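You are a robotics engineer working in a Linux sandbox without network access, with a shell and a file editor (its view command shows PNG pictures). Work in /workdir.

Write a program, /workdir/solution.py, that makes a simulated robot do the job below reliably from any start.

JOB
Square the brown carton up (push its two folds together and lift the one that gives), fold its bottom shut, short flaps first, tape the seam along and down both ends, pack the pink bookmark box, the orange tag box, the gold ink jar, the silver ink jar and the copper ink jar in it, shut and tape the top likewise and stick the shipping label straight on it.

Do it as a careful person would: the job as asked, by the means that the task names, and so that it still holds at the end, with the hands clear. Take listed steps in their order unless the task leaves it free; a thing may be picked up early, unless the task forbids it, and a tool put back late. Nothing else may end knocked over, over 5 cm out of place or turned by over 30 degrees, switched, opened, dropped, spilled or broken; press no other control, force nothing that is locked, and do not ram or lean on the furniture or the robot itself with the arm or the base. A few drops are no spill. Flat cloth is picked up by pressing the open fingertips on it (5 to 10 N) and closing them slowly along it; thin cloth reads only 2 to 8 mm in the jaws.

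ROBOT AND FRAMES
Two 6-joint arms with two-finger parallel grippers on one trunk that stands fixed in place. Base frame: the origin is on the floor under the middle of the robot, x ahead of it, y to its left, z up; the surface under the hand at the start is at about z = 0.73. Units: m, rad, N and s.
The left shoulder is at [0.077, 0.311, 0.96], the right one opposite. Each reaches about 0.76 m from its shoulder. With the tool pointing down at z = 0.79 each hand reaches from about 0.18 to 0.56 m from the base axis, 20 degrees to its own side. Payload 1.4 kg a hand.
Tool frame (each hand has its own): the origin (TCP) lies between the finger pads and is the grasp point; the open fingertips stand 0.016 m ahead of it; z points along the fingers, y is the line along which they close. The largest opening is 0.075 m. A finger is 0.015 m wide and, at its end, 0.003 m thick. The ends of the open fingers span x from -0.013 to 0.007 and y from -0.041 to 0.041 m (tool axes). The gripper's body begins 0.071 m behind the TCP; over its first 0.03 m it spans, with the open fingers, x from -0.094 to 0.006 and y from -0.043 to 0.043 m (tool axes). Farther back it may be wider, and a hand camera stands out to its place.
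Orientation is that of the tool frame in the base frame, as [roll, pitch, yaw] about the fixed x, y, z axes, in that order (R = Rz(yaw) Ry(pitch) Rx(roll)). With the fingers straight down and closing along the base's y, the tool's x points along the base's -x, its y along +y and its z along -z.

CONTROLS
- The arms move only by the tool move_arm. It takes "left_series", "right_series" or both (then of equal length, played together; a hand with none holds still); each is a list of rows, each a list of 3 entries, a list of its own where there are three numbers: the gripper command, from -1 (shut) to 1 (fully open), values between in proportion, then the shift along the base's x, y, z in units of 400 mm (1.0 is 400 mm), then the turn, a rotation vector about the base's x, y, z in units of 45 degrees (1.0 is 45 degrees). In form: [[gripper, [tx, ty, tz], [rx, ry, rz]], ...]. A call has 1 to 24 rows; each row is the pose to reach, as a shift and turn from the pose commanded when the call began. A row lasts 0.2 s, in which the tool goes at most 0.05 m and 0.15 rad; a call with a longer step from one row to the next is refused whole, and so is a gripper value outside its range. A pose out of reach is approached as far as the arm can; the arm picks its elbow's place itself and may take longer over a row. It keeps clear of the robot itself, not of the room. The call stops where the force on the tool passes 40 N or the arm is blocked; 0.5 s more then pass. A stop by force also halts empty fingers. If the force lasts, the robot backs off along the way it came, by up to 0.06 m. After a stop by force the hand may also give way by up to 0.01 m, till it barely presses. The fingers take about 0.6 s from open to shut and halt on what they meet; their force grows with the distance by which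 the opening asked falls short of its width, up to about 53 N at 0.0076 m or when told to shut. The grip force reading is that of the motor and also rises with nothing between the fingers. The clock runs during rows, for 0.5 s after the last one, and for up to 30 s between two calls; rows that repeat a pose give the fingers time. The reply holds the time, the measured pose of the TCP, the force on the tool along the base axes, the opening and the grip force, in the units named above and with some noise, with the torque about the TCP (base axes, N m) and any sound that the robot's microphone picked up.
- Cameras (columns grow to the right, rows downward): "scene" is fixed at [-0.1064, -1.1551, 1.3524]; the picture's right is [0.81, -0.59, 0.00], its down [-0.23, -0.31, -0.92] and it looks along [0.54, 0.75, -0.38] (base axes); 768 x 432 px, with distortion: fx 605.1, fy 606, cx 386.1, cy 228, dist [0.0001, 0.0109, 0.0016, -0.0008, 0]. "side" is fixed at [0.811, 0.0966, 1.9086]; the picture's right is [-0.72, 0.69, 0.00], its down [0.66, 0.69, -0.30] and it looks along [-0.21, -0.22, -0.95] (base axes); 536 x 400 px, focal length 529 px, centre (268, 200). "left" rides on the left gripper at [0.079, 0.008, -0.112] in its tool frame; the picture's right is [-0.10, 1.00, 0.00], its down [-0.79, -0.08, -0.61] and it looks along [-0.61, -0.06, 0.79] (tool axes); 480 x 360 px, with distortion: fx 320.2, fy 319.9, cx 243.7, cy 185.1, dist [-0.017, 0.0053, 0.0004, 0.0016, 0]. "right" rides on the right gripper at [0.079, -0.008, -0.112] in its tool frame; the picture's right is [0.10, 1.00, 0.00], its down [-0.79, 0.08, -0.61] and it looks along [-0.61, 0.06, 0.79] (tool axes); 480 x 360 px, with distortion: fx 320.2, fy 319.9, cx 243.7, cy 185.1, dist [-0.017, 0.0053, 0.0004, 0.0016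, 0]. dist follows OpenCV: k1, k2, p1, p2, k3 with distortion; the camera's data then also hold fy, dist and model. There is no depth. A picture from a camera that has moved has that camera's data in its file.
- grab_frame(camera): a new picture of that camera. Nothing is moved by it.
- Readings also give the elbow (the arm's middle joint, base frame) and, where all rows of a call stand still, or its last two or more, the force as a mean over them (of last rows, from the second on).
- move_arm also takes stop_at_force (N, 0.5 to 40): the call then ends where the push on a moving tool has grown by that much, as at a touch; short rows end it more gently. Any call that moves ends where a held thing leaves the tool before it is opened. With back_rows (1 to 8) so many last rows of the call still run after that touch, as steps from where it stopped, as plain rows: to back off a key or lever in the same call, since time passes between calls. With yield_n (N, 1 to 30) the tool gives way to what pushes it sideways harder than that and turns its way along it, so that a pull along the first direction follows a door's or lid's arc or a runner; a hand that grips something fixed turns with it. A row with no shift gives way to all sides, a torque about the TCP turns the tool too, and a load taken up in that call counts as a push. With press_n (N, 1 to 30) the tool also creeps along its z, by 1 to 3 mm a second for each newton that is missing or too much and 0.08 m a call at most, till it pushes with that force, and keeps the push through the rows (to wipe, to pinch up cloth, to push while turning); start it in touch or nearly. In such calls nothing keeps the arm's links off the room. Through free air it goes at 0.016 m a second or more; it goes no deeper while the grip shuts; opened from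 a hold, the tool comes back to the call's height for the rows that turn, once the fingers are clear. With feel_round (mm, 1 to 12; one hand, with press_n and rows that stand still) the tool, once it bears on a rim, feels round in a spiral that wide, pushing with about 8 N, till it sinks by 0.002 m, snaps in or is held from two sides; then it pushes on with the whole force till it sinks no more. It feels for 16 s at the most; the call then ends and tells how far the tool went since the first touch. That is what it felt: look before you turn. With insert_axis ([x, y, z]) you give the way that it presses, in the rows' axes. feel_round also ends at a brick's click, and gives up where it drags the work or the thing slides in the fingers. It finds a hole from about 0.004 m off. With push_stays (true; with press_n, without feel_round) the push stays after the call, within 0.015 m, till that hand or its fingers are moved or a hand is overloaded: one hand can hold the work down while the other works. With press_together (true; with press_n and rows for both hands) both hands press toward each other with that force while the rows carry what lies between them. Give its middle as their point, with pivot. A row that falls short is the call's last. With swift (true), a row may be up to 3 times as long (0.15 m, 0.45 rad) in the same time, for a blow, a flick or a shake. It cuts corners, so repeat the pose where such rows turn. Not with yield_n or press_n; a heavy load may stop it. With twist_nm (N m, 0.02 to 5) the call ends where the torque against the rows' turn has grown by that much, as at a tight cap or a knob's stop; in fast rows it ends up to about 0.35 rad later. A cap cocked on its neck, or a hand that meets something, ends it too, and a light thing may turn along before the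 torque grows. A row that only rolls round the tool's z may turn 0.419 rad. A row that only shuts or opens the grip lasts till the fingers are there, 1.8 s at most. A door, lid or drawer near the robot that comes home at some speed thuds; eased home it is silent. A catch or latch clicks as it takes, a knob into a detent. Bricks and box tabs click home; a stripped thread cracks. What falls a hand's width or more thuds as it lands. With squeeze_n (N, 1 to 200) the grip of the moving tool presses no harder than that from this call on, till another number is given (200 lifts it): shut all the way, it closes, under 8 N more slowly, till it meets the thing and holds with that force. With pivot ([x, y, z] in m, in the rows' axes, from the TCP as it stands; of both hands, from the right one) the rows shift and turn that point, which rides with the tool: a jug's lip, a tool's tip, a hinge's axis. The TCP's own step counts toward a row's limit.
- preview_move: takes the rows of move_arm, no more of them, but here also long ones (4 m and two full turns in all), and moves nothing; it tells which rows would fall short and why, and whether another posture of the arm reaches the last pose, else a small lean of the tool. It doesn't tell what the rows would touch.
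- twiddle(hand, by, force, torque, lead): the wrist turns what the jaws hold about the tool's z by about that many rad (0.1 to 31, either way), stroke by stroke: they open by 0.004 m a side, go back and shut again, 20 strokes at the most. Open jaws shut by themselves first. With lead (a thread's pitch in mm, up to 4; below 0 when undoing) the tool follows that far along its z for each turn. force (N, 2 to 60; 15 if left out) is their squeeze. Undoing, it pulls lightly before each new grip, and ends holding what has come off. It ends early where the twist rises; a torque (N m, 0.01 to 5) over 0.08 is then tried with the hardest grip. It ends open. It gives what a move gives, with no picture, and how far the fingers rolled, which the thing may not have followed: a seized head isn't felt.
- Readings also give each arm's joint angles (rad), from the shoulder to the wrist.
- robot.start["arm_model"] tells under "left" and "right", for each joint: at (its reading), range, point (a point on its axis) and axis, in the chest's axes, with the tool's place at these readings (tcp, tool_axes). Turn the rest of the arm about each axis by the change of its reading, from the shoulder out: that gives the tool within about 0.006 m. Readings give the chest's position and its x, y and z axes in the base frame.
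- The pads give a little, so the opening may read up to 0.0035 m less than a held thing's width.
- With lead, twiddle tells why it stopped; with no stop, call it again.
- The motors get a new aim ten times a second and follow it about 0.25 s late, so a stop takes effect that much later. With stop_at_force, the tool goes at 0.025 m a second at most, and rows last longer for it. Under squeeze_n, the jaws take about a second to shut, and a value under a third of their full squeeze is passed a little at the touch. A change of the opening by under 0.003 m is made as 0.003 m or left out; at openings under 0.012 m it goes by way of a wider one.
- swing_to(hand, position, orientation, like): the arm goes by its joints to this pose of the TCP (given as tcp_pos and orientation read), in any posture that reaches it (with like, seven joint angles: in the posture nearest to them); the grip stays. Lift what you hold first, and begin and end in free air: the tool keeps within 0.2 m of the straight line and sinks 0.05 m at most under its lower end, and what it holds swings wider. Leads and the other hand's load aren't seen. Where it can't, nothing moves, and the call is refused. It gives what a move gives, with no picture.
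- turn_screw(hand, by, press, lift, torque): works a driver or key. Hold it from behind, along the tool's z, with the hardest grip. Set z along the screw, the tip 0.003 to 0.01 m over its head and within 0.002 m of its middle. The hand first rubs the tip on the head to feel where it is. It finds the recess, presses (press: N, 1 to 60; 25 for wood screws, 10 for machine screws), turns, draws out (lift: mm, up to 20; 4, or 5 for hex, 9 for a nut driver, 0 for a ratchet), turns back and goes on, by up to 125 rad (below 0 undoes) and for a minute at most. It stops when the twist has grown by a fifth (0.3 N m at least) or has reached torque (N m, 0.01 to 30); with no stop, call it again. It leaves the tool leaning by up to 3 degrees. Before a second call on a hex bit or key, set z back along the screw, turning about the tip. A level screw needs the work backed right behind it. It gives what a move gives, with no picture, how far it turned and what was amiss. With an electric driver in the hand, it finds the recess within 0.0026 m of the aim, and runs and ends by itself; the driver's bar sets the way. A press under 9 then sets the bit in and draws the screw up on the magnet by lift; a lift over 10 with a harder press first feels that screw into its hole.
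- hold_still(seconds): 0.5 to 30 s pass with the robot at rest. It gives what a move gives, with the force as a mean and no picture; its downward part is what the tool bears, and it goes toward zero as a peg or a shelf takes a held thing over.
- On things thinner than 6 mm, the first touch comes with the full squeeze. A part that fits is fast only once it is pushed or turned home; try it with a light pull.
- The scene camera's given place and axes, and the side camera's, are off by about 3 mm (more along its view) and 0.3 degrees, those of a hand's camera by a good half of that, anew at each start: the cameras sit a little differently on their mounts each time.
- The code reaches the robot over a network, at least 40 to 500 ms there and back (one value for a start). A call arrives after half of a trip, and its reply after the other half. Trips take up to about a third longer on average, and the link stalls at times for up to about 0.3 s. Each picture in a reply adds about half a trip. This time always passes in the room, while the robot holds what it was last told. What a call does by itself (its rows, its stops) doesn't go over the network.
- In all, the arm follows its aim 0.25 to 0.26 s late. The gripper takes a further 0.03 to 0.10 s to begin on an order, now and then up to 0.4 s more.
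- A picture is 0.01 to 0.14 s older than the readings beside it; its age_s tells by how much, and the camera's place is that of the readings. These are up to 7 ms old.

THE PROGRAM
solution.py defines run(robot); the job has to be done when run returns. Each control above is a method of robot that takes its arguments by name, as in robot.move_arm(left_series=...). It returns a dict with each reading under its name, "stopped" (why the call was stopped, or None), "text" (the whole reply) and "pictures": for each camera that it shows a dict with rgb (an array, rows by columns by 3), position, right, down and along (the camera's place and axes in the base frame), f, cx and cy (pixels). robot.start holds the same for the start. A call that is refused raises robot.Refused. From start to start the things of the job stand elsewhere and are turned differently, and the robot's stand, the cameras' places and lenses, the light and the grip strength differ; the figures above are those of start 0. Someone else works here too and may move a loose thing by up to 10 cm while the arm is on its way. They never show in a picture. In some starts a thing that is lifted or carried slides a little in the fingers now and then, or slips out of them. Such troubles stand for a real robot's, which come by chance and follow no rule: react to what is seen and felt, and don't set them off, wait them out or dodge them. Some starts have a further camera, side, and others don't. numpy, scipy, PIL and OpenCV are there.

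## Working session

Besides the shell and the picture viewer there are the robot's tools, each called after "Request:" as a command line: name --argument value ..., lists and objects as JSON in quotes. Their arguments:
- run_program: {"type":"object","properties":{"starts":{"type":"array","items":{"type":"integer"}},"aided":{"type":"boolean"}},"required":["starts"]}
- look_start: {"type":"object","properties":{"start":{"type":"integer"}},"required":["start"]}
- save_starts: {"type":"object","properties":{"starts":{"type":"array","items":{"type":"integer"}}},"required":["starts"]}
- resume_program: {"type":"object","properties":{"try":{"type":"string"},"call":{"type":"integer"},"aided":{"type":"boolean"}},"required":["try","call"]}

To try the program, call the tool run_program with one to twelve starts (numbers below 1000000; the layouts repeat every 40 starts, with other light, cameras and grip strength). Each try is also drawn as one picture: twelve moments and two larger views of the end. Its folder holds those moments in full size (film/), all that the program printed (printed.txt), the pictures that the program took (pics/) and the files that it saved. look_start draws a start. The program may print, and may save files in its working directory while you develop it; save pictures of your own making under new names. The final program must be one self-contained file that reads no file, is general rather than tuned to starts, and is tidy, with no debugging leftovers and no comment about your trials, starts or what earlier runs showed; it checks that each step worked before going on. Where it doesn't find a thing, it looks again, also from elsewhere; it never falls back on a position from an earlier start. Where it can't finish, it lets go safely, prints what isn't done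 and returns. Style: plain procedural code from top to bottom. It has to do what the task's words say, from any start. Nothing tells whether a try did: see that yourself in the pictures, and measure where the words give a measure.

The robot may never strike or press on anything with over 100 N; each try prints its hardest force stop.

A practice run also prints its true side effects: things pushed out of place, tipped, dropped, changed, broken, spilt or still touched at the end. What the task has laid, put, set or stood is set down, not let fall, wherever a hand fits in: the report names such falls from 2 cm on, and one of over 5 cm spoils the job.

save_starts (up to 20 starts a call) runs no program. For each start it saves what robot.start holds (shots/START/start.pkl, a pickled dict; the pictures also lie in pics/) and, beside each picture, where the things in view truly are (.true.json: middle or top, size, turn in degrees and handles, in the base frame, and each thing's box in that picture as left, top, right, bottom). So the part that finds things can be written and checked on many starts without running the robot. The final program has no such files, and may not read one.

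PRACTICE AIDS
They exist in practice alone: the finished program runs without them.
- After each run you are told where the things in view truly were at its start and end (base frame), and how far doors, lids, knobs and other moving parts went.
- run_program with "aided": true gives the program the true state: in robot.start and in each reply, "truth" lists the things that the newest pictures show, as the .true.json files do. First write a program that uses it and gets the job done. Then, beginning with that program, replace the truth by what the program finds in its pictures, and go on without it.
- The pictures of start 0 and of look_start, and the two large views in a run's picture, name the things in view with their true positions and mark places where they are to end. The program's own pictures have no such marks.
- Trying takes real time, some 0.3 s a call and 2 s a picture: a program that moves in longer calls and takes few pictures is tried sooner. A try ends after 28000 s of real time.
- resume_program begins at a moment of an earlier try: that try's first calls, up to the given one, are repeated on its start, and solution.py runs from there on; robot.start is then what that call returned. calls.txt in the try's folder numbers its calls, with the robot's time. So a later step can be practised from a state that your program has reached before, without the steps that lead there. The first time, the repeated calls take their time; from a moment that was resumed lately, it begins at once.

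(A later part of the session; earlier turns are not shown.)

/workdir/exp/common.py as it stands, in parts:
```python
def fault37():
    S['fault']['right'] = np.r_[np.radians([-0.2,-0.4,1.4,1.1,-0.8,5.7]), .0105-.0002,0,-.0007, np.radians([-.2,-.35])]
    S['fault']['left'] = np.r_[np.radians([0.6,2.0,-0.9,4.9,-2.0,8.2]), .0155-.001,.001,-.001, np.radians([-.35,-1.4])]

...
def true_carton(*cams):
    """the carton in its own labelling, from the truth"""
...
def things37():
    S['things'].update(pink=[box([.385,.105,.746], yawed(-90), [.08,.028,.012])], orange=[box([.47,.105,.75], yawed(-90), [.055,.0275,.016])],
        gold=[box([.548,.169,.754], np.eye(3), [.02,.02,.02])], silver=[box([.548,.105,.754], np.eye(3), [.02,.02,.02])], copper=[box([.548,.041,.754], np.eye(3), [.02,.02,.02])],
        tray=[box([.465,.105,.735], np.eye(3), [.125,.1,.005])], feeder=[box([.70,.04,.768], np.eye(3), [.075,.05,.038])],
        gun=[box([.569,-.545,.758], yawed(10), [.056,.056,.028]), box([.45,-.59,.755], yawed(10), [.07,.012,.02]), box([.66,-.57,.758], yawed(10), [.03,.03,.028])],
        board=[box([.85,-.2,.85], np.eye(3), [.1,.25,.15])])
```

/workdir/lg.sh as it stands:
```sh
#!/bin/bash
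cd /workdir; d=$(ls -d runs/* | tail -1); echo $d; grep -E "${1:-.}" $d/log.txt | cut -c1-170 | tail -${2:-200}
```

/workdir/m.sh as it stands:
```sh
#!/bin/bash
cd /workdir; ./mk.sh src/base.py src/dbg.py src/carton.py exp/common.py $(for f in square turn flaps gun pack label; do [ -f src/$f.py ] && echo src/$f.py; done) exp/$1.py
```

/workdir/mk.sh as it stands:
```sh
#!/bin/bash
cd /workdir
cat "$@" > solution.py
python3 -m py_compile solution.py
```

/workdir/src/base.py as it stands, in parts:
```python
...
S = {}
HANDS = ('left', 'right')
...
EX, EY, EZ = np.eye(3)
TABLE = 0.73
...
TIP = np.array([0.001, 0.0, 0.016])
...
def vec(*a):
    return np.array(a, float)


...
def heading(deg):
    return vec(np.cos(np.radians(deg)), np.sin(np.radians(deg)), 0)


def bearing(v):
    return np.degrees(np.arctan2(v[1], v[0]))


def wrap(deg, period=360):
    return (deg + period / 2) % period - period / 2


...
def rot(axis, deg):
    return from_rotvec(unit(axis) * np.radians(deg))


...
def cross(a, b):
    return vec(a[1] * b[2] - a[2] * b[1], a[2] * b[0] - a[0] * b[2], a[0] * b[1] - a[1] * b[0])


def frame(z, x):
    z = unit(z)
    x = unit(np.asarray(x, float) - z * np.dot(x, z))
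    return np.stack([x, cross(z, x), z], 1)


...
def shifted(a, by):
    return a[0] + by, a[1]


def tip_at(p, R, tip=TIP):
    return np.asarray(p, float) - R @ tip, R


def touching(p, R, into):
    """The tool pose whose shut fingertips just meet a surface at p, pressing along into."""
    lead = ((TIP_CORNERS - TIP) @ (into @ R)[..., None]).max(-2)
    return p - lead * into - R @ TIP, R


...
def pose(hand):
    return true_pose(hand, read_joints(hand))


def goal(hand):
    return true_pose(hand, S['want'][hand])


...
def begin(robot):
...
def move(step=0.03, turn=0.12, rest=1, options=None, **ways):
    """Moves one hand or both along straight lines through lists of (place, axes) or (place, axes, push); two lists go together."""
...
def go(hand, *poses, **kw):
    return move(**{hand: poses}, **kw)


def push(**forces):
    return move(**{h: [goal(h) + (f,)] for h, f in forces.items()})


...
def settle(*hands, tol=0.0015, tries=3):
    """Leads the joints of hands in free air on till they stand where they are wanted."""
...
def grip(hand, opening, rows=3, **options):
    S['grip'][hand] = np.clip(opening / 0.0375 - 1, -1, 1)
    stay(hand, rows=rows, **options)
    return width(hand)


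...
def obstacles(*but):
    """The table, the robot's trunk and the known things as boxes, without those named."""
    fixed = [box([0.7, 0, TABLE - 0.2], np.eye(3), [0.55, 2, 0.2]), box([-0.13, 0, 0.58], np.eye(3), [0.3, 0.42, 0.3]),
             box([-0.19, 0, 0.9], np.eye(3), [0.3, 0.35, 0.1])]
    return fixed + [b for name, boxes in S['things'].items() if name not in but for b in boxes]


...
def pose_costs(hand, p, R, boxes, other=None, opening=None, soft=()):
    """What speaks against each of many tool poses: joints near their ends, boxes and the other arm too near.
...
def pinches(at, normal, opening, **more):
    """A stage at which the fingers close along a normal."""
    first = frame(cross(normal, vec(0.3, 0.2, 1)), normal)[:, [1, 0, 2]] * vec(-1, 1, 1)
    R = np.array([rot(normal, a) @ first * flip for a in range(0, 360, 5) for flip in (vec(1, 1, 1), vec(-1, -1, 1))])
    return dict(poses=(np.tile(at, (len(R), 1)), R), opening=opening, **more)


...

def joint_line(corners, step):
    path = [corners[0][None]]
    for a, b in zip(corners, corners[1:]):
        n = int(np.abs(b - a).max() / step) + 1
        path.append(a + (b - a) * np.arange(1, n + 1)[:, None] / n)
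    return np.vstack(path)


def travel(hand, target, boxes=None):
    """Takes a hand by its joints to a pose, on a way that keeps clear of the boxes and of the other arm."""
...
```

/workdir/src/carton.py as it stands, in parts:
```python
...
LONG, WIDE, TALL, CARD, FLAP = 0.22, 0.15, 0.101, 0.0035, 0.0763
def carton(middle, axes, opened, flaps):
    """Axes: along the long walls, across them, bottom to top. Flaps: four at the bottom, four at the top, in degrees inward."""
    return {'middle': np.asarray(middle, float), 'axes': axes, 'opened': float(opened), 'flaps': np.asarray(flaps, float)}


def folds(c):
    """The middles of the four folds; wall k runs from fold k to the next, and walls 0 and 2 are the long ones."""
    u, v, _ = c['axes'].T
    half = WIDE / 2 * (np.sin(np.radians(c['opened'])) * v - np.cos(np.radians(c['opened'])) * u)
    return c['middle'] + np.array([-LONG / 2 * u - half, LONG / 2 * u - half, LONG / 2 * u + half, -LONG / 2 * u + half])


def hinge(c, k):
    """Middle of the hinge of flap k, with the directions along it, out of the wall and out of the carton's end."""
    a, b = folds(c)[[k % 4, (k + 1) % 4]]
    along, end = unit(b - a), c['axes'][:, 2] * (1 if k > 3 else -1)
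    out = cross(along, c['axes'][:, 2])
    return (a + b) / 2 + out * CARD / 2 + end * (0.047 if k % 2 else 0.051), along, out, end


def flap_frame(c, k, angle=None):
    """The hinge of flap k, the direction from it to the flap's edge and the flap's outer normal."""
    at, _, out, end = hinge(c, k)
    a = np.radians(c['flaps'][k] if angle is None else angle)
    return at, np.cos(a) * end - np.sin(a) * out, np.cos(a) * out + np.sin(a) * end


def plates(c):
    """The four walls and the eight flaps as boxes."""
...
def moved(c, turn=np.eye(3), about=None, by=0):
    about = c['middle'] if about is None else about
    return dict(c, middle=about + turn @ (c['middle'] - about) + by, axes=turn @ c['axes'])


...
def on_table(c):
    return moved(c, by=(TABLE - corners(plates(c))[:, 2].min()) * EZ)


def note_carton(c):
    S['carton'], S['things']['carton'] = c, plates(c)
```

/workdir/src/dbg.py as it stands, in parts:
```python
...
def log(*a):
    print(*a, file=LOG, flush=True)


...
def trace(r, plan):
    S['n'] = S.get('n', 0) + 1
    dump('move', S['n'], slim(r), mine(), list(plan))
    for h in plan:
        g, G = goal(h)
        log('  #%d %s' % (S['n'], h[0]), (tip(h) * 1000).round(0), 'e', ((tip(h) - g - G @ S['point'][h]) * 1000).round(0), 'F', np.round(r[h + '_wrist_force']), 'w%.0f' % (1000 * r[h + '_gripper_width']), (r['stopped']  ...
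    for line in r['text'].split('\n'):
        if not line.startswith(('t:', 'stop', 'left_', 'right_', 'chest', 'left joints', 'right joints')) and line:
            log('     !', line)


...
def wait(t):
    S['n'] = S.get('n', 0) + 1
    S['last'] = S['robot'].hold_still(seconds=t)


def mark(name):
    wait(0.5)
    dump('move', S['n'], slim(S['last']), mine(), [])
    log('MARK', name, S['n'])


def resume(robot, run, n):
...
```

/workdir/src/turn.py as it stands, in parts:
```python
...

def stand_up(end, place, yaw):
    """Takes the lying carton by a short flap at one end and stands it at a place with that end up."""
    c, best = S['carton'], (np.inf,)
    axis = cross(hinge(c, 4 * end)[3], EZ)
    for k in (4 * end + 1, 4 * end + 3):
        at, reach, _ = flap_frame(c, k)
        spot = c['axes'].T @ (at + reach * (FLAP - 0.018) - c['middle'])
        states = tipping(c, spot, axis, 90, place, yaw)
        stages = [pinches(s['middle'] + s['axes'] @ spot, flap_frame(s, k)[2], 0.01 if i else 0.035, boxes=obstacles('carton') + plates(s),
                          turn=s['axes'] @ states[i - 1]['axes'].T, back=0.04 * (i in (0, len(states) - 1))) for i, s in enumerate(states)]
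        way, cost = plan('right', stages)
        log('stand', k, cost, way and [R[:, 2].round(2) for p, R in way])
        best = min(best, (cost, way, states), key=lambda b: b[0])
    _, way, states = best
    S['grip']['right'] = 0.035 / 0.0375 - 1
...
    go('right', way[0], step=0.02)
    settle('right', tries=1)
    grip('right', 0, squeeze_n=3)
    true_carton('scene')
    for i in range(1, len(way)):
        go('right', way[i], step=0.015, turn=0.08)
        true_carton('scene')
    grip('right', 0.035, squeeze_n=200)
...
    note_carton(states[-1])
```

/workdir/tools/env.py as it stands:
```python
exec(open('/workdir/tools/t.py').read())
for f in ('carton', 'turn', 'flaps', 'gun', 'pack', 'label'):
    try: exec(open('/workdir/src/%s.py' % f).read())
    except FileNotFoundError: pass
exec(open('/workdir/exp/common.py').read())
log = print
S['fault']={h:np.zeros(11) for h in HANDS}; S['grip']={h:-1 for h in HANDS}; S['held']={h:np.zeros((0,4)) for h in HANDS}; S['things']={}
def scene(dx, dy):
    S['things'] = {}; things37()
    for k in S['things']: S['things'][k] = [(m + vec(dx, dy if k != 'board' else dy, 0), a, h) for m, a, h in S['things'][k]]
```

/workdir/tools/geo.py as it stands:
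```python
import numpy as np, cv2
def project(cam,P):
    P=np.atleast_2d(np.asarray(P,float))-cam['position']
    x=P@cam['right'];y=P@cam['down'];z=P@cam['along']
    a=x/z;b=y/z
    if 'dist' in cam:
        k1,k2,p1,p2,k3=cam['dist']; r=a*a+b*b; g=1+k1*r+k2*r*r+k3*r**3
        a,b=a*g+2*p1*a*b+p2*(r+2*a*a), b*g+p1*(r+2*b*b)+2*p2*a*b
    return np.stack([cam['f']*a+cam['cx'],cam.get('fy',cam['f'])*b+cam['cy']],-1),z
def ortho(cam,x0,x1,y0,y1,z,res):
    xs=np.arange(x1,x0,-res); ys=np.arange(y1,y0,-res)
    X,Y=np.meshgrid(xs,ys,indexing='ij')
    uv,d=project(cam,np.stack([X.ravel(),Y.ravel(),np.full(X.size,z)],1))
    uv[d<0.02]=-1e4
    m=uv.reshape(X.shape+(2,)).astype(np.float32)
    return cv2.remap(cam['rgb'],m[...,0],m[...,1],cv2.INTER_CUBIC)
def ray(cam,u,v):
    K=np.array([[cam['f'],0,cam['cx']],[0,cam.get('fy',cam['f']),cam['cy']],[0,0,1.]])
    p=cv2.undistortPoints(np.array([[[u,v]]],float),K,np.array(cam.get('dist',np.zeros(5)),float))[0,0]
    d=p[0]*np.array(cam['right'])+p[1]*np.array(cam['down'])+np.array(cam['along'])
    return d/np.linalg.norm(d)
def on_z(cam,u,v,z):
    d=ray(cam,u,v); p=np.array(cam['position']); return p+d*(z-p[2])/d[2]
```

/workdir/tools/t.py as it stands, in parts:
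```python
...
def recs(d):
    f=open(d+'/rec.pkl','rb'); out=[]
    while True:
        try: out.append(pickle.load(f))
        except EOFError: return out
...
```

```bash
cd /workdir && python3 - <<'EOF'
s=open('src/base.py').read()
s=s.replace('''def joint_line(''','''def easiest(hand, ways, boxes, opening=None):
    """Of (extra cost, list of poses), the list that the arm can follow most easily, with its cost."""
    costs = [extra + pose_costs(hand, np.array([p[0] for p in way]), np.array([p[1] for p in way]), boxes, None, opening).max() for extra, way in ways]
    return ways[int(np.argmin(costs))][1], min(costs)


def joint_line(''')
open('src/base.py','w').write(s)
EOF
cat > src/square.py <<'EOF'


# ---------------------------------------------------------------- squaring the carton up

FACE = vec(0.007, 0, 0.016)


def stop_pose(foot, u, lean, tilt, height):
    """The left fingers as a stop at the carton's left fold."""
    return touching(foot + height * EZ, rot(cross(u, EZ), -lean) @ rot(u, -tilt) @ frame(-EZ, cross(EZ, u)), -EZ)


def lifter_pose(foot, u, opened, lean, tilt):
    """The flat of the right fingers leaning over the fold that gives."""
    a = np.radians(opened)
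    fold = foot - LONG * u + WIDE * (np.sin(a) * EZ - np.cos(a) * u) - min(opened / 15, 1) * (0.002 * EZ + 0.003 * u)
    return tip_at(fold + 0.001 * EZ, rot(cross(u, EZ), -lean) @ frame(-EZ, u) @ rot(EX, tilt), FACE)


def diagonal_push(u, opened, force, down):
    a = np.radians(opened)
    slope = min(np.tan(0.6 * a), WIDE * np.sin(a) / (LONG + WIDE * np.cos(a))) if opened < 90 else 0.7
    return -force * u - down * EZ, force * (u - slope * EZ)


def square_up(place, yaw):
    c, boxes = S['carton'], obstacles('carton')[1:]
    u = c['axes'][:, 0]
    foot, u2 = folds(c)[1] * vec(1, 1, 0) + TABLE * EZ + 0.001 * u, heading(yaw)
    foot2 = place + TABLE * EZ + LONG / 2 * u2
    S['point']['right'] = FACE
    (stop, _), cost = easiest('left', [((lean - 20) / 40 + abs(tilt - 5) / 40, [(*stop_pose(foot, u, lean, tilt, h), lean, tilt) for h in (0, 0.04)])
                                       for lean in (20, 30, 40) for tilt in (5, 15, 25, 35)], boxes, 0)
    lifter, cost2 = easiest('right', [(abs(tilt) / 40, [(*lifter_pose(foot, u, a, 14, tilt), tilt) for a in (0, 75)]) for tilt in range(-40, 41, 10)], boxes, 0)
    lean, tilt, spin = stop[2], stop[3], lifter[0][2]
    late, cost3 = easiest('right', [(abs(t) / 80, [(*lifter_pose(foot2, u2, a, l, t), t) for a, l in ((75, 5), (100, 14), (135, 25))]) for t in range(-50, 51, 10)], boxes, 0)
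    log('square', lean, tilt, spin, late[0][2], cost, cost2, cost3)

    def at(gap, height, rise):
        return dict(left=[stop_pose(foot + gap * u, u, lean, tilt, height)], right=[shifted(lifter_pose(foot, u, 0, 14, spin), rise * EZ - gap * u)])

    for hand, way in at(0.02, 0.04, 0.04).items():
        S['grip'][hand] = -1
        travel(hand, way[0])
    move(**at(0.014, 0.008, 0.009), step=0.015)
    settle(*HANDS, tries=2)
    move(**at(0.014, -0.004, 0), step=0.003)
    push(left=-3 * EZ)
    move(**at(0, -0.002, 0), step=0.003)
    push(left=-8 * u - 3 * EZ, right=6 * u)
    go('right', *at(0, 0, 0.023)['right'], step=0.005)
    push(left=-26 * u - 8 * EZ, right=26 * u)
    for opened, force in ((15, 26), (20, 22), (25, 18), (30, 15), (40, 10), (50, 7), (60, 5), (75, 4)):
        left, right = diagonal_push(u, opened, force, 2 + force / 5)
        move(left=[stop_pose(foot, u, lean, tilt, -0.002) + (left,)], right=[lifter_pose(foot, u, opened, 14, spin) + (right,)], step=0.01, rest=0)
    true_carton('scene')

    def bent(t, opened, force, off=0):
        way = heading(bearing(u) + t * wrap(yaw - bearing(u)))
        left, right = diagonal_push(way, opened, force, 0)
        late_lean = np.interp(opened, [80, 100, 135], [14 - 9 * t, 14, 25])
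        return dict(left=[stop_pose(foot + (foot2 - foot) * t, way, max(lean, np.interp(opened, [75, 90], [0, 62])), tilt + (5 - tilt) * t, np.interp(opened, [75, 90], [0.004, 0.02])) + (left,)],
                    right=[shifted(lifter_pose(foot + (foot2 - foot) * t, way, opened, late_lean, spin + (late[0][2] - spin) * t), off * EZ) + (right,)])

    for t, opened in ((0.1, 75), (0.4, 75), (0.7, 75), (1, 75), (1, 90), (1, 105), (1, 120), (1, 135)):
        move(**bent(t, opened, 4), step=0.01, rest=0)
        if opened in (75, 135): true_carton('scene')
    wait(2)
    for opened, off in ((120, 0), (105, 0.002), (95, 0.008), (90, 0.018)):
        move(**bent(1, opened, 0, off), step=0.01, rest=0)
    move(left=[shifted(goal('left'), 0.04 * u2 + 0.03 * EZ)], right=[shifted(goal('right'), 0.01 * EZ - 0.04 * u2)])
    S['point']['right'] = TIP
EOF
python3 - <<'EOF'
s=open('/workdir/src/turn.py').read()
s=s.replace("""    grip('right', 0, squeeze_n=3)
""","""    grip('right', 0, rows=6, squeeze_n=3)
""").replace("""        go('right', way[i], step=0.015, turn=0.08)
        true_carton('scene')
""","""        go('right', way[i], step=0.015, turn=0.08)
        t = true_carton('scene'); log('   fingers in carton', (1000 * t['axes'].T @ (pose('right')[0] - t['middle'])).round(0))
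""")
open('/workdir/src/turn.py','w').write(s)
EOF
cat > exp/a1.py <<'EOF'

def run(robot):
    begin(robot); fault37(); things37()
    note_carton(true_carton())
    square_up(vec(.45, -.245, 0), 120)
    note_carton(true_carton('scene'))
    mark('squared')
    stand_up(0, vec(.46, -.22, 0), 10)
    note_carton(true_carton('scene'))
    mark('tipped')
EOF
./m.sh a1; python3 tools/dry.py 37; grep -E "square|travel|stand" /tmp/dry/log.txt | cut -c1-150
```

```text
square 20 5 0 -10 0.0 0.0 0.125
travel left 0.003 [0.132 0.032]
travel right 0.003 [0.134 0.031]
MARK squared 41
stand 1 inf None
stand 3 inf NoneTraceback (most recent call last):
  File "/workdir/tools/dry.py", line 43, in <module>
    runpy.run_path('/workdir/solution.py')['run'](r)
    ~~~~~~~~~~~~~~~~~~~~~~~~~~~~~~~~~~~~~~~~~~~~~^^^
  File "/workdir/solution.py", line 817, in run
    stand_up(0, vec(.46, -.22, 0), 10)
    ~~~~~~~~^^^^^^^^^^^^^^^^^^^^^^^^^^
  File "/workdir/solution.py", line 797, in stand_up
    _, way, states = best
    ^^^^^^^^^^^^^^
ValueError: not enough values to unpack (expected 3, got 1)
```

Request:
run_program --starts '[37]' --aided true

```text
start 37: the program ran to its end; ended at 81 s after 62 calls; force stops 0; side effects: carton back bottom is still touched; picture: runs/035_start37/film.png
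truly, at the start (base frame, m): brown carton middle [0.46, -0.155, 0.732], turned -90.0 degrees; pink bookmark box middle [0.385, 0.105, 0.746], turned -90.0 degrees; brown carton inside top [0.415, -0.155, 0.808], turned -90.0 degrees; orange tag box middle [0.47, 0.105, 0.75], turned -90.0 degrees; gold ink jar middle [0.548, 0.169, 0.754], turned -90.0 degrees; silver ink jar middle [0.548, 0.105, 0.754], turned -90.0 degrees; copper ink jar middle [0.548, 0.041, 0.754], turned -90.0 degrees; shipping label middle [0.677, 0.04, 0.805], turned -90.0 degrees; brown carton left bottom flap middle [0.375, -0.12, 0.738], turned to 0.0 degrees (shut 90.0, open 0.0); brown carton front bottom flap middle [0.371, -0.155, 0.732], turned to 0.0 degrees (shut 90.0, open 0.0); brown carton left wall middle [0.46, -0.12, 0.738], turned to 2.0 degrees (shut 90.0, open 0.0); brown carton back bottom flap middle [0.371, -0.305, 0.741], turned to 0.0 degrees (shut 90.0, open 0.0); brown carton right bottom flap middle [0.375, -0.34, 0.734], turned to -0.0 degrees (shut 90.0, open 0.0); brown carton back wall middle [0.46, -0.305, 0.741], turned to 178.0 degrees (shut 90.0, open 0.0); brown carton left top flap middle [0.545, -0.12, 0.738], turned to 0.0 degrees (shut 90.0, open 0.0); brown carton right wall middle [0.46, -0.34, 0.734], turned to 2.0 degrees (shut 90.0, open 0.0)
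truly, at the end (base frame, m): brown carton middle [0.436, -0.227, 0.821], turned -47.0 degrees; pink bookmark box middle [0.385, 0.105, 0.746], turned -90.0 degrees; brown carton inside top [0.453, -0.21, 0.907], turned -47.0 degrees; orange tag box middle [0.47, 0.105, 0.75], turned -90.0 degrees; gold ink jar middle [0.548, 0.169, 0.754], turned -90.0 degrees; silver ink jar middle [0.548, 0.105, 0.754], turned -90.0 degrees; copper ink jar middle [0.548, 0.041, 0.754], turned -90.0 degrees; shipping label middle [0.677, 0.04, 0.805], turned -90.0 degrees; brown carton right bottom flap middle [0.518, -0.32, 0.935], turned to 0.8 degrees (shut 90.0, open 0.0); brown carton left top flap middle [0.45, -0.077, 0.813], turned to 0.0 degrees (shut 90.0, open 0.0); brown carton left wall middle [0.407, -0.117, 0.874], turned to 80.1 degrees (shut 90.0, open 0.0); brown carton back bottom flap middle [0.488, -0.213, 0.99], turned to -0.2 degrees (shut 90.0, open 0.0); brown carton right wall middle [0.561, -0.28, 0.874], turned to 80.1 degrees (shut 90.0, open 0.0); brown carton front top flap middle [0.481, -0.185, 0.758], turned to 1.3 degrees (shut 90.0, open 0.0); brown carton left bottom flap middle [0.365, -0.158, 0.935], turned to 0.0 degrees (shut 90.0, open 0.0); brown carton back wall middle [0.533, -0.171, 0.926], turned to 99.9 degrees (shut 90.0, open 0.0)
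truly, parts that move: brown carton left bottom flap turns from 90 (shut) to 0 (open) degrees: 0 at the start, 0 to 0 on the way, 0 at the end; brown carton front bottom flap turns from 90 (shut) to 0 (open) degrees: 0 at the start, 0 to 0.3 on the way, 0.3 at the end; brown carton left wall turns from 90 (shut) to 0 (open) degrees: 2 at the start, 2 to 135 on the way, 80.1 at the end; brown carton back bottom flap turns from 90 (shut) to 0 (open) degrees: 0 at the start, -0.2 to 0 on the way, -0.2 at the end; brown carton right bottom flap turns from 90 (shut) to 0 (open) degrees: -0 at the start, -1.2 to 4.5 on the way, 0.8 at the end; brown carton back wall turns from 90 (shut) to 0 (open) degrees: 178 at the start, 45 to 178 on the way, 99.9 at the end; brown carton left top flap turns from 90 (shut) to 0 (open) degrees: 0 at the start, 0 to 0 on the way, 0 at the end; brown carton right wall turns from 90 (shut) to 0 (open) degrees: 2 at the start, 2 to 135 on the way, 80.1 at the end
```

```bash
cd /workdir && ./lg.sh '>|MARK|stand|travel|!|fingers|#(4[0-9]|5[0-9]|6[0-9]) r' 42
```

```text
runs/035_start37
   > #0 carton [ 460. -230.  736.] u [-0.  1.  0.] w [ 1.  0. -0.] open 2 [ 0.  0.  0. -0.  0.  0.  0.  0.] fit 0.5 n14
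travel left 0.003 [0.132 0.032]
travel right 0.003 [0.134 0.031]
   > #20 carton [ 457. -172.  808.] u [0.01 1.   0.01] w [ 1.   -0.01 -0.  ] open 78 [ 0.  0.  0. -0.  0.  0.  0. -0.] fit 0.5 n12
   > #22 carton [ 459. -173.  808.] u [-0.01  1.    0.01] w [1.   0.01 0.  ] open 78 [ 0.  0.  0. -0.  0.  0.  0. -0.] fit 0.8 n12
   > #24 carton [ 460. -207.  807.] u [-0.13  0.99  0.  ] w [ 0.99  0.13 -0.  ] open 80 [ 0.  0.  0. -0.  0.  0.  0. -0.] fit 0.7 n14
   > #26 carton [ 455. -240.  808.] u [-0.33  0.94  0.  ] w [0.94 0.33 0.  ] open 85 [ 0.  0.  0. -0.  0.  0.  0. -0.] fit 0.6 n14
   > #28 carton [ 454. -264.  813.] u [-0.44  0.9   0.04] w [0.9  0.44 0.  ] open 90 [ 0.  0.  0. -0.  0.  0.  0. -0.] fit 0.7 n14
   > #33 carton [ 422. -207.  799.] u [-0.47  0.88  0.08] w [0.88 0.47 0.  ] open 135 [ 0.  0.  0. -0.  0.  0.  0. -0.] fit 0.6 n14
   > #40 carton [ 446. -251.  809.] u [-0.47  0.88  0.  ] w [0.88 0.47 0.  ] open 84 [ 0.  0.  0. -0.  0.  0.  0. -0.] fit 0.7 n14
MARK squared 41
stand 1 inf None
stand 3 1.7636293021239482 [array([ 0.84,  0.47, -0.26]), array([ 0.76,  0.42, -0.5 ]), array([ 0.63,  0.33, -0.7 ]), array([ 0.46,  0.22, -0.86]), array([ 0.38,  0.2 , -
travel right 0.003 [ 0.035 -0.003]
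  #42 r [ 378. -408.  809.] e [-6.  2. -4.] F [ 0. -0.  1.] w35 
  #43 r [ 415. -390.  801.] e [-3.  1. -2.] F [-2.  0.  1.] w35 
  #44 r [ 420. -395.  804.] e [ 2. -3.  1.] F [ 0. -0. -1.] w35 
  #45 r [ 422. -395.  806.] e [ 4. -4.  3.] F [-2. -0. -0.] w3 
   > #46 carton [ 449. -258.  808.] u [-0.46  0.89 -0.  ] w [0.89 0.46 0.01] open 83 [ 0.  0.  0.  0.  0.  0.  0. -0.] fit 0.5 n14
  #47 r [ 415. -393.  881.] e [-1. -0. -1.] F [-1.  0. -3.] w3 
   > #48 carton [ 441. -259.  849.] u [-0.45  0.89 -0.1 ] w [ 0.87  0.41 -0.27] open 78 [ 0.  0.  0. -1.  0.  0.  0. -0.] fit 0.8 n14
   fingers in carton [-111.    2. -102.]
  #49 r [ 413. -394.  934.] e [-2. -0. -4.] F [-0.  0. -4.] w3 
   > #50 carton [ 427. -267.  876.] u [-0.49  0.86 -0.14] w [ 0.78  0.36 -0.51] open 76 [ 0.  0.  0. -1.  0.  0.  0. -0.] fit 0.5 n14
   fingers in carton [-113.    3. -101.]
  #51 r [ 410. -396.  961.] e [-1. -1. -3.] F [-3.  1. -1.] w3 
   > #52 carton [ 413. -276.  888.] u [-0.5   0.86 -0.13] w [ 0.65  0.27 -0.71] open 77 [ 0.  0.  0. -1.  1.  0.  0. -0.] fit 0.7 n14
   fingers in carton [-112.    2. -102.]
  #53 r [ 456. -361.  965.] e [-4. -1. -2.] F [-3.  0. -3.] w3 
   > #54 carton [ 442. -245.  888.] u [-0.58  0.81 -0.11] w [ 0.56  0.3  -0.77] open 77 [ 0.  0.  0.  0.  1.  0.  0. -0.] fit 0.6 n14
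   fingers in carton [-111.    2. -102.]
  #55 r [ 505. -326.  959.] e [-2. -2. -0.] F [-6.  0. -2.] w3 
   > #56 carton [ 474. -213.  883.] u [-0.65  0.76 -0.04] w [ 0.44  0.34 -0.83] open 79 [ 0.  0.  0.  3.  1.  0.  0. -0.] fit 0.7 n14
   fingers in carton [-109.    3. -103.]
  #57 r [ 530. -306.  944.] e [-4. -0. -2.] F [ 0. -1.  3.] w4 
   > #58 carton [ 495. -189.  876.] u [-0.68  0.73  0.  ] w [ 0.45  0.42 -0.79] open 80 [ 0.  0.  0.  4.  1.  0.  0. -0.] fit 0.8 n14
   fingers in carton [-108.    4. -102.]
  #59 r [ 535. -305.  942.] e [ 2.  0. -4.] F [ 2. -0.  1.] w36 
  #60 r [ 520. -314.  980.] e [ 1.  0. -2.] F [ 0.  1. -1.] w36 
   > #61 carton [ 484. -199.  874.] u [-0.69  0.73 -0.  ] w [ 0.5   0.47 -0.73] open 80 [ 0.  0. -0.  1.  1.  0.  0. -0.] fit 0.8 n14
MARK tipped 62
```

```bash
cd /workdir && python3 -c "
exec(open('tools/t.py').read())
for r in recs('runs/035_start37'):
    if r[0]=='move' and 43<r[1]<60: print(r[1], r[2]['right_finger_force'], r[2]['right_gripper_width'], r[2]['t'])
"
```

```text
44 0.1 0.0351 62.3
45 7.0 0.0034 65.9
47 6.7 0.0034 67.9
49 7.1 0.0034 69.6
51 7.3 0.0034 71.2
53 7.3 0.0034 73.0
55 7.3 0.0034 74.9
57 6.5 0.0036 76.8
59 0.1 0.0355 78.3
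```

```bash
cd /workdir && sed -i 's/squeeze_n=3)/squeeze_n=1)/' src/turn.py && cat > exp/a2.py <<'EOF'

def run(robot):
    resume(robot, '035_start37', 41)
    stand_up(0, vec(.44, -.24, 0), 10)
    note_carton(true_carton('scene'))
    mark('tipped')
EOF
sed -i "s/'w%.0f' % (1000 \* r\[h + '_gripper_width'\])/'w%.1f/%.0f' % (1000 * r[h + '_gripper_width'], r[h + '_finger_force'])/" src/dbg.py; ./m.sh a2
```

```text
sed: -e expression #1, char 56: unknown option to 's'
```

Request:
resume_program --try "035_start37" --call 41 --aided true

```text
start 37: the program ran to its end; ended at 82 s after 21 calls; force stops 0; side effects: carton back bottom is still touched; picture: runs/036_start37/film.png
truly, at the start (base frame, m): brown carton middle [0.46, -0.155, 0.732], turned -90.0 degrees; pink bookmark box middle [0.385, 0.105, 0.746], turned -90.0 degrees; brown carton inside top [0.415, -0.155, 0.808], turned -90.0 degrees; orange tag box middle [0.47, 0.105, 0.75], turned -90.0 degrees; gold ink jar middle [0.548, 0.169, 0.754], turned -90.0 degrees; silver ink jar middle [0.548, 0.105, 0.754], turned -90.0 degrees; copper ink jar middle [0.548, 0.041, 0.754], turned -90.0 degrees; shipping label middle [0.677, 0.04, 0.805], turned -90.0 degrees; brown carton left bottom flap middle [0.375, -0.12, 0.738], turned to 0.0 degrees (shut 90.0, open 0.0); brown carton front bottom flap middle [0.371, -0.155, 0.732], turned to 0.0 degrees (shut 90.0, open 0.0); brown carton left wall middle [0.46, -0.12, 0.738], turned to 2.0 degrees (shut 90.0, open 0.0); brown carton back bottom flap middle [0.371, -0.305, 0.741], turned to 0.0 degrees (shut 90.0, open 0.0); brown carton right bottom flap middle [0.375, -0.34, 0.734], turned to -0.0 degrees (shut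 90.0, open 0.0); brown carton back wall middle [0.46, -0.305, 0.741], turned to 178.0 degrees (shut 90.0, open 0.0); brown carton left top flap middle [0.545, -0.12, 0.738], turned to 0.0 degrees (shut 90.0, open 0.0); brown carton right wall middle [0.46, -0.34, 0.734], turned to 2.0 degrees (shut 90.0, open 0.0)
truly, at the end (base frame, m): brown carton middle [0.423, -0.246, 0.818], turned -50.0 degrees; pink bookmark box middle [0.385, 0.105, 0.746], turned -90.0 degrees; brown carton inside top [0.441, -0.231, 0.904], turned -50.0 degrees; orange tag box middle [0.47, 0.105, 0.75], turned -90.0 degrees; gold ink jar middle [0.548, 0.169, 0.754], turned -90.0 degrees; silver ink jar middle [0.548, 0.105, 0.754], turned -90.0 degrees; copper ink jar middle [0.548, 0.041, 0.754], turned -90.0 degrees; shipping label middle [0.677, 0.04, 0.805], turned -90.0 degrees; brown carton right bottom flap middle [0.496, -0.341, 0.932], turned to 1.0 degrees (shut 90.0, open 0.0); brown carton left top flap middle [0.444, -0.094, 0.812], turned to 0.0 degrees (shut 90.0, open 0.0); brown carton left wall middle [0.398, -0.132, 0.872], turned to 83.0 degrees (shut 90.0, open 0.0); brown carton back bottom flap middle [0.47, -0.23, 0.989], turned to -0.4 degrees (shut 90.0, open 0.0); brown carton right wall middle [0.542, -0.303, 0.872], turned to 83.0 degrees (shut 90.0, open 0.0); brown carton front top flap middle [0.472, -0.205, 0.757], turned to 3.1 degrees (shut 90.0, open 0.0); brown carton left bottom flap middle [0.353, -0.171, 0.932], turned to 0.0 degrees (shut 90.0, open 0.0); brown carton back wall middle [0.518, -0.19, 0.926], turned to 97.0 degrees (shut 90.0, open 0.0)
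truly, parts that move: brown carton left bottom flap turns from 90 (shut) to 0 (open) degrees: 0 at the start, 0 to 0 on the way, 0 at the end; brown carton front bottom flap turns from 90 (shut) to 0 (open) degrees: 0 at the start, 0 to 0.1 on the way, 0.1 at the end; brown carton left wall turns from 90 (shut) to 0 (open) degrees: 2 at the start, 2 to 135 on the way, 83 at the end; brown carton back bottom flap turns from 90 (shut) to 0 (open) degrees: 0 at the start, -0.4 to 0 on the way, -0.4 at the end; brown carton right bottom flap turns from 90 (shut) to 0 (open) degrees: -0 at the start, -1.2 to 3.7 on the way, 1 at the end; brown carton back wall turns from 90 (shut) to 0 (open) degrees: 178 at the start, 45 to 178 on the way, 97 at the end; brown carton left top flap turns from 90 (shut) to 0 (open) degrees: 0 at the start, 0 to 0 on the way, 0 at the end; brown carton right wall turns from 90 (shut) to 0 (open) degrees: 2 at the start, 2 to 135 on the way, 83 at the end
```

```bash
cd /workdir && ./lg.sh
```

```text
runs/036_start37
resumed 035_start37 41 55.5
stand 1 inf None
stand 3 1.727693813532498 [array([ 0.84,  0.47, -0.26]), array([ 0.76,  0.42, -0.5 ]), array([ 0.63,  0.33, -0.7 ]), array([ 0.46,  0.22, -0.86]), array([ 0.38,  0.2 , -0
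travel right 0.003 [ 0.035 -0.003]
  #42 r [ 378. -408.  809.] e [-6.  3. -5.] F [-0. -0.  0.] w35 
  #43 r [ 415. -390.  801.] e [-3.  1. -2.] F [-2. -0.  2.] w35 
  #44 r [ 420. -395.  804.] e [ 2. -4.  1.] F [-1.  0. -2.] w35 
  #45 r [ 421. -394.  804.] e [ 3. -3.  1.] F [-1.  0.  0.] w4 
   > #46 carton [ 449. -256.  807.] u [-0.46  0.89  0.  ] w [ 0.89  0.46 -0.  ] open 81 [ 0.  0.  0. -0.  0.  0.  0. -0.] fit 0.8 n14
  #47 r [ 417. -394.  846.] e [  0.  -1. -36.] F [-0.  0. -2.] w3 stopped in row 4 (right hand): the held thing left the tool; the comma
   > #48 carton [ 448. -256.  827.] u [-0.44  0.9  -0.03] w [ 0.89  0.43 -0.14] open 82 [ 0.  0. -0. -1.  0.  0.  0. -0.] fit 0.7 n14
   fingers in carton [-112.    8. -105.]
  #49 r [ 412. -393.  936.] e [-2.  1. -2.] F [ 0.  0. -2.] w3 
   > #50 carton [ 428. -265.  874.] u [-0.48  0.87 -0.13] w [ 0.79  0.36 -0.5 ] open 77 [ 0.  0. -0. -1.  0.  0.  0. -0.] fit 0.8 n14
   fingers in carton [-113.    8. -104.]
  #51 r [ 410. -396.  961.] e [-2.  0. -3.] F [-3.  1. -3.] w3 
   > #52 carton [ 413. -275.  885.] u [-0.48  0.87 -0.11] w [ 0.65  0.27 -0.71] open 78 [ 0.  0. -0. -1.  1.  0.  0. -0.] fit 0.9 n14
   fingers in carton [-113.    8. -104.]
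  #53 r [ 449. -370.  965.] e [-2. -2. -2.] F [-3. -1. -2.] w3 
   > #54 carton [ 436. -253.  885.] u [-0.56  0.83 -0.09] w [ 0.57  0.3  -0.77] open 80 [ 0.  0. -0.  0.  1.  0.  0. -0.] fit 0.6 n14
   fingers in carton [-112.    9. -104.]
  #55 r [ 489. -342.  958.] e [-2. -2. -1.] F [-3.  0. -0.] w3 
   > #56 carton [ 461. -227.  880.] u [-0.6   0.8  -0.02] w [ 0.46  0.33 -0.83] open 83 [ 0.  0. -0.  3.  1.  0.  0. -0.] fit 0.7 n14
   fingers in carton [-110.    9. -105.]
  #57 r [ 512. -326.  946.] e [-1. -1.  0.] F [ 0. -2.  4.] w3 
   > #58 carton [ 481. -209.  875.] u [-0.64  0.77  0.  ] w [ 0.48  0.4  -0.78] open 83 [ 0.  0. -0.  4.  3.  0.  0. -0.] fit 0.7 n14
   fingers in carton [-109.   10. -103.]
  #59 r [ 515. -325.  945.] e [ 2.  0. -1.] F [ 0. -1.  2.] w36 
  #60 r [ 499. -334.  980.] e [ 0.  1. -2.] F [-1.  1. -1.] w36 
   > #61 carton [ 471. -218.  872.] u [-0.64  0.77  0.  ] w [ 0.54  0.45 -0.71] open 83 [ 0.  0. -0.  1.  3.  0.  0. -0.] fit 0.7 n14
MARK tipped 62
```

```bash
cd /workdir && python3 - <<'EOF'
s=open('src/dbg.py').read()
s=s.replace("'w%.0f' % (1000 * r[h + '_gripper_width'])","'w%.1f/%.0f' % (1000 * r[h + '_gripper_width'], r[h + '_finger_force'])")
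open('src/dbg.py','w').write(s)
s=open('src/turn.py').read()
s=s[:s.index('def stand_up')]+'''def swinging(c, axis, angle, place, yaw):
    """States of a carton that is lifted, tipped about a level axis, turned by yaw and set down at a place."""
    def state(share, lift):
        s = on_table(moved(c, rot(EZ, yaw * share ** 1.5) @ rot(axis, angle * min(1, 1.15 * share))))
        return moved(s, by=(place - c['middle']) * vec(1, 1, 0) * share + lift * EZ)

    count = int(max(abs(angle), abs(yaw)) / 20) + 2
    return [c] + [state(i / count, 0.018) for i in range(count + 1)] + [state(1, 0)]


def flap_holds(hand, states, flaps):
    """The easiest way to take the carton through its states by one of these flaps: cost and tool poses."""
    best, c, boxes = (np.inf, None), states[0], obstacles('carton')
    for k in flaps:
        at, reach, normal = flap_frame(c, k)
        spots = [at + reach * (FLAP - 0.018) + hinge(c, k)[1] * side for side in (-0.025, 0, 0.025)]
        p, R = [np.concatenate(part) for part in zip(*[pinches(spot, normal, 0)['poses'] for spot in spots])]
        cost = sum(pose_costs(hand, p - back * R[..., 2], R, boxes + plates(c), None, 0.035) for back in (0, 0.04))
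        p, R, cost = p[cost < 20], R[cost < 20], cost[cost < 20]
        way = [(s['middle'] + (p - c['middle']) @ c['axes'] @ s['axes'].T, s['axes'] @ c['axes'].T @ R) for s in states]
        if len(cost):
            cost = cost + np.max([pose_costs(hand, p, R, boxes) for p, R in way + [(way[-1][0] - 0.04 * way[-1][1][..., 2], way[-1][1])]], 0)
            i = cost.argmin()
            best = min(best, (cost[i], [(p[i], R[i]) for p, R in way]), key=lambda b: b[0])
    return best


def take_round(choices, flaps):
    """Takes the carton by a flap through the easiest of several lists of states."""
    (cost, way), states = min(((flap_holds('right', states, flaps), states) for states in choices), key=lambda b: b[0][0])
    log('round', cost, [i for i, s in enumerate(choices) if s is states], way and [way[i][1][:, 2].round(2) for i in (0, -1)])
    S['grip']['right'] = 0.035 / 0.0375 - 1
    travel('right', shifted(way[0], -0.04 * way[0][1][:, 2]))
    settle('right', tries=1)
    go('right', way[0], step=0.02)
    grip('right', 0, rows=4, squeeze_n=15)
    go('right', *way[1:-1], step=0.02, turn=0.1)
    true_carton('scene')
    go('right', shifted(way[-1], -0.003 * EZ), step=0.006)
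    grip('right', 0.035, squeeze_n=200)
    go('right', shifted(way[-1], -0.04 * way[-1][1][:, 2]))
    note_carton(states[-1])


def stand_up(end, place):
    """Stands the lying carton at a place with this end up."""
    c = S['carton']
    axis = cross(hinge(c, 4 * end)[3], EZ)
    take_round([swinging(c, axis, 90, place, yaw) for yaw in range(-130, 71, 20)], range(4 * end, 4 * end + 4))


def slew(end, place, yaw):
    """Brings the standing carton to a place, its long walls along yaw."""
    c = S['carton']
    take_round([swinging(c, EX, 0, place, wrap(yaw - bearing(c['axes'][:, 0]), 180))], range(4 * end, 4 * end + 4))
'''
open('src/turn.py','w').write(s)
EOF
cat > tools/k5.py <<'EOF'
exec(open('tools/env.py').read())
import time
for dx,dy,x in ((0,0,.45),(-.1,-.1,.40),(-.05,-.12,.42),(.1,0,.52),(-.05,.09,.43)):
    scene(dx,dy); t=time.time()
    u=heading(120); w=heading(30)
    c=carton([x,-.245+dy,.8085],np.stack([u,EZ,w],1),88,np.zeros(8))
    print(dx,dy,[(yaw,round(float(flap_holds('right',swinging(c,u,90,vec(x,-.23+dy,0),yaw),range(4))[0]),1)) for yaw in (-130,-120,-110,-100,-90,-80,-70,30,50,70)], round(time.time()-t,1))
    for psi in (10,30):
        e=on_table(moved(c,rot(EZ,psi-120)@rot(u,90)))
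        print('   ',[round(float(flap_holds('right',swinging(e,EX,0,vec(x+.02,-.22+dy,0),-50-psi),[k])[0]),1) for k in range(4)])
EOF
python3 tools/k5.py
```

```text
0 0 [(-130, 2.1), (-120, 2.2), (-110, inf), (-100, inf), (-90, inf), (-80, inf), (-70, inf), (30, inf), (50, inf), (70, inf)] 0.8
    [0.8, inf, 0.0, 3.1]
    [1.0, inf, 0.0, inf]
-0.1 -0.1 [(-130, 3.7), (-120, inf), (-110, inf), (-100, inf), (-90, inf), (-80, inf), (-70, inf), (30, inf), (50, inf), (70, inf)] 0.9
    [0.0, inf, 0.0, 4.4]
    [0.0, inf, 0.0, inf]
-0.05 -0.12 [(-130, 4.0), (-120, inf), (-110, inf), (-100, inf), (-90, inf), (-80, inf), (-70, inf), (30, inf), (50, inf), (70, inf)] 0.9
    [0.0, inf, 0.0, 4.4]
    [0.0, inf, 0.0, inf]
0.1 0 [(-130, 5.7), (-120, 6.2), (-110, inf), (-100, inf), (-90, inf), (-80, inf), (-70, inf), (30, inf), (50, inf), (70, inf)] 0.7
    [2.0, inf, 0.0, inf]
    [1.7, inf, 0.0, inf]
-0.05 0.09 [(-130, inf), (-120, 4.5), (-110, 4.7), (-100, inf), (-90, inf), (-80, inf), (-70, inf), (30, inf), (50, inf), (70, inf)] 0.7
    [inf, inf, 0.6, 0.7]
    [inf, inf, 0.7, 4.2]
```

```bash
cd /workdir && sed -i 's/for yaw in range(-130, 71, 20)\]/for yaw in range(-150, -90, 10)]/' src/turn.py && cat > exp/a2.py <<'EOF'

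def run(robot):
    resume(robot, '035_start37', 41)
    stand_up(0, vec(.46, -.23, 0))
    note_carton(true_carton('scene'))
    slew(0, vec(.48, -.22, 0), -50)
    note_carton(true_carton('scene'))
    mark('tipped')
EOF
./m.sh a2
```

```text
(no output)
```

Request:
resume_program --try "035_start37" --call 41 --aided true

```text
start 37: the program ran to its end; ended at 100 s after 23 calls; force stops 0; side effects: none; picture: runs/037_start37/film.png
truly, at the start (base frame, m): brown carton middle [0.46, -0.155, 0.732], turned -90.0 degrees; pink bookmark box middle [0.385, 0.105, 0.746], turned -90.0 degrees; brown carton inside top [0.415, -0.155, 0.808], turned -90.0 degrees; orange tag box middle [0.47, 0.105, 0.75], turned -90.0 degrees; gold ink jar middle [0.548, 0.169, 0.754], turned -90.0 degrees; silver ink jar middle [0.548, 0.105, 0.754], turned -90.0 degrees; copper ink jar middle [0.548, 0.041, 0.754], turned -90.0 degrees; shipping label middle [0.677, 0.04, 0.805], turned -90.0 degrees; brown carton left bottom flap middle [0.375, -0.12, 0.738], turned to 0.0 degrees (shut 90.0, open 0.0); brown carton front bottom flap middle [0.371, -0.155, 0.732], turned to 0.0 degrees (shut 90.0, open 0.0); brown carton left wall middle [0.46, -0.12, 0.738], turned to 2.0 degrees (shut 90.0, open 0.0); brown carton back bottom flap middle [0.371, -0.305, 0.741], turned to 0.0 degrees (shut 90.0, open 0.0); brown carton right bottom flap middle [0.375, -0.34, 0.734], turned to -0.0 degrees (shut 90.0, open 0.0); brown carton back wall middle [0.46, -0.305, 0.741], turned to 178.0 degrees (shut 90.0, open 0.0); brown carton left top flap middle [0.545, -0.12, 0.738], turned to 0.0 degrees (shut 90.0, open 0.0); brown carton right wall middle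 [0.46, -0.34, 0.734], turned to 2.0 degrees (shut 90.0, open 0.0)
truly, at the end (base frame, m): brown carton middle [0.546, -0.185, 0.856], turned 129.0 degrees; pink bookmark box middle [0.385, 0.105, 0.746], turned -90.0 degrees; brown carton inside top [0.487, -0.233, 0.901], turned 129.0 degrees; orange tag box middle [0.47, 0.105, 0.75], turned -90.0 degrees; gold ink jar middle [0.548, 0.169, 0.754], turned -90.0 degrees; silver ink jar middle [0.548, 0.105, 0.754], turned -90.0 degrees; copper ink jar middle [0.548, 0.041, 0.754], turned -90.0 degrees; shipping label middle [0.677, 0.04, 0.805], turned -90.0 degrees; brown carton right top flap middle [0.407, -0.132, 0.772], turned to -0.0 degrees (shut 90.0, open 0.0); brown carton right bottom flap middle [0.408, -0.133, 0.941], turned to 1.5 degrees (shut 90.0, open 0.0); brown carton right wall middle [0.407, -0.132, 0.856], turned to 76.8 degrees (shut 90.0, open 0.0); brown carton back bottom flap middle [0.409, -0.253, 0.945], turned to 0.0 degrees (shut 90.0, open 0.0); brown carton back top flap middle [0.409, -0.253, 0.768], turned to 0.0 degrees (shut 90.0, open 0.0); brown carton back wall middle [0.409, -0.253, 0.856], turned to 103.2 degrees (shut 90.0, open 0.0); brown carton front bottom flap middle [0.546, -0.185, 0.945], turned to 0.2 degrees (shut 90.0, open 0.0); brown carton front top flap middle [0.546, -0.185, 0.768], turned to 0.7 degrees (shut 90.0, open 0.0)
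truly, parts that move: brown carton left bottom flap turns from 90 (shut) to 0 (open) degrees: 0 at the start, 0 to 0 on the way, 0 at the end; brown carton front bottom flap turns from 90 (shut) to 0 (open) degrees: 0 at the start, 0 to 0.2 on the way, 0.2 at the end; brown carton left wall turns from 90 (shut) to 0 (open) degrees: 2 at the start, 2 to 84.6 on the way, 76.2 at the end; brown carton back bottom flap turns from 90 (shut) to 0 (open) degrees: 0 at the start, 0 to 0 on the way, 0 at the end; brown carton right bottom flap turns from 90 (shut) to 0 (open) degrees: -0 at the start, -4.1 to 1.6 on the way, 1.5 at the end; brown carton back wall turns from 90 (shut) to 0 (open) degrees: 178 at the start, 95.4 to 178 on the way, 103.2 at the end; brown carton left top flap turns from 90 (shut) to 0 (open) degrees: 0 at the start, 0 to 0 on the way, 0 at the end; brown carton right wall turns from 90 (shut) to 0 (open) degrees: 2 at the start, 2 to 84.6 on the way, 76.8 at the end
```

```bash
cd /workdir && ./lg.sh
```

```text
runs/037_start37
resumed 035_start37 41 55.5
round 2.081724238408359 [2] [array([ 0.84,  0.47, -0.26]), array([ 0.08,  0.24, -0.97])]
travel right 0.003 [ 0.035 -0.003]
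  #42 r [ 377. -406.  807.] e [-8.  4. -6.] F [-0.  0.  0.] w35.1/0 
  #43 r [ 387. -413.  816.] e [ 2. -2.  3.] F [-1. -0. -2.] w35.1/0 
  #44 r [ 418. -390.  803.] e [-0.  1.  0.] F [-2.  0.  1.] w35.1/0 
  #45 r [ 420. -392.  805.] e [ 2. -0.  2.] F [-2.  0.  2.] w2.9/20 
  #46 r [ 346. -277.  972.] e [ -6. -76.   7.] F [-4.  1. -3.] w2.9/19 
  #47 r [ 348. -202.  961.] e [-4. -1. -4.] F [4. 0. 1.] w2.9/19 
   > #48 carton [ 452. -217.  866.] u [ 0.99 -0.08 -0.09] w [-0.09  0.02 -1.  ] open 76 [ 0.  0.  0. -4.  1.  0.  0. -0.] fit 0.7 n15
  #49 r [ 352. -203.  942.] e [-1. -1. -3.] F [-0. -0.  3.] w2.9/20 
  #50 r [ 352. -202.  941.] e [-0. -1. -3.] F [-1. -2.  3.] w35.1/0 
  #51 r [ 347. -214.  986.] e [-2. -3. -0.] F [-2.  1. -3.] w35.1/0 
   > #52 carton [ 460. -219.  856.] u [ 1.   -0.08 -0.  ] w [-0. -0. -1.] open 76 [ 0.  0.  0.  1.  1.  0.  0. -0.] fit 0.8 n15
round 0.0 [0] [array([ 0.23,  0.72, -0.65]), array([ 0.68,  0.34, -0.65])]
travel right 0.003 [-0.002 -0.01 ]
  #53 r [ 284. -179. 1074.] e [-60.  49.  98.] F [-0. -0.  1.] w35.1/0 
  #54 r [ 345. -228.  974.] e [ 1. -0. -3.] F [0. 0. 2.] w35.1/0 
  #55 r [ 345. -228.  978.] e [ 1. -0.  1.] F [1. 1. 0.] w35.1/0 
  #56 r [ 353. -199.  946.] e [-1. -0. -5.] F [-0. -1.  1.] w35.1/0 
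  #57 r [ 355. -200.  945.] e [ 1. -1. -5.] F [-0. -1.  4.] w2.9/19 
  #58 r [ 414. -129.  962.] e [-5.  1. -8.] F [-2. -2. -2.] w2.9/19 
   > #59 carton [ 472. -216.  865.] u [ 0.65 -0.76 -0.07] w [-0.05  0.04 -1.  ] open 76 [ 0.  0.  0. -2.  1.  0.  0. -0.] fit 0.7 n15
  #60 r [ 419. -128.  947.] e [ 0.  1. -2.] F [-0.  0.  2.] w2.9/19 
  #61 r [ 419. -128.  945.] e [-0.  2. -3.] F [ 0. -1.  1.] w35.1/0 
  #62 r [ 391. -143.  983.] e [-1.  0.  5.] F [ 0.  0. -1.] w35.1/0 
   > #63 carton [ 478. -219.  856.] u [ 0.63 -0.77 -0.  ] w [-0.  0. -1.] open 77 [ 0.  0.  0.  2.  1.  0.  0. -0.] fit 0.8 n15
MARK tipped 64
```

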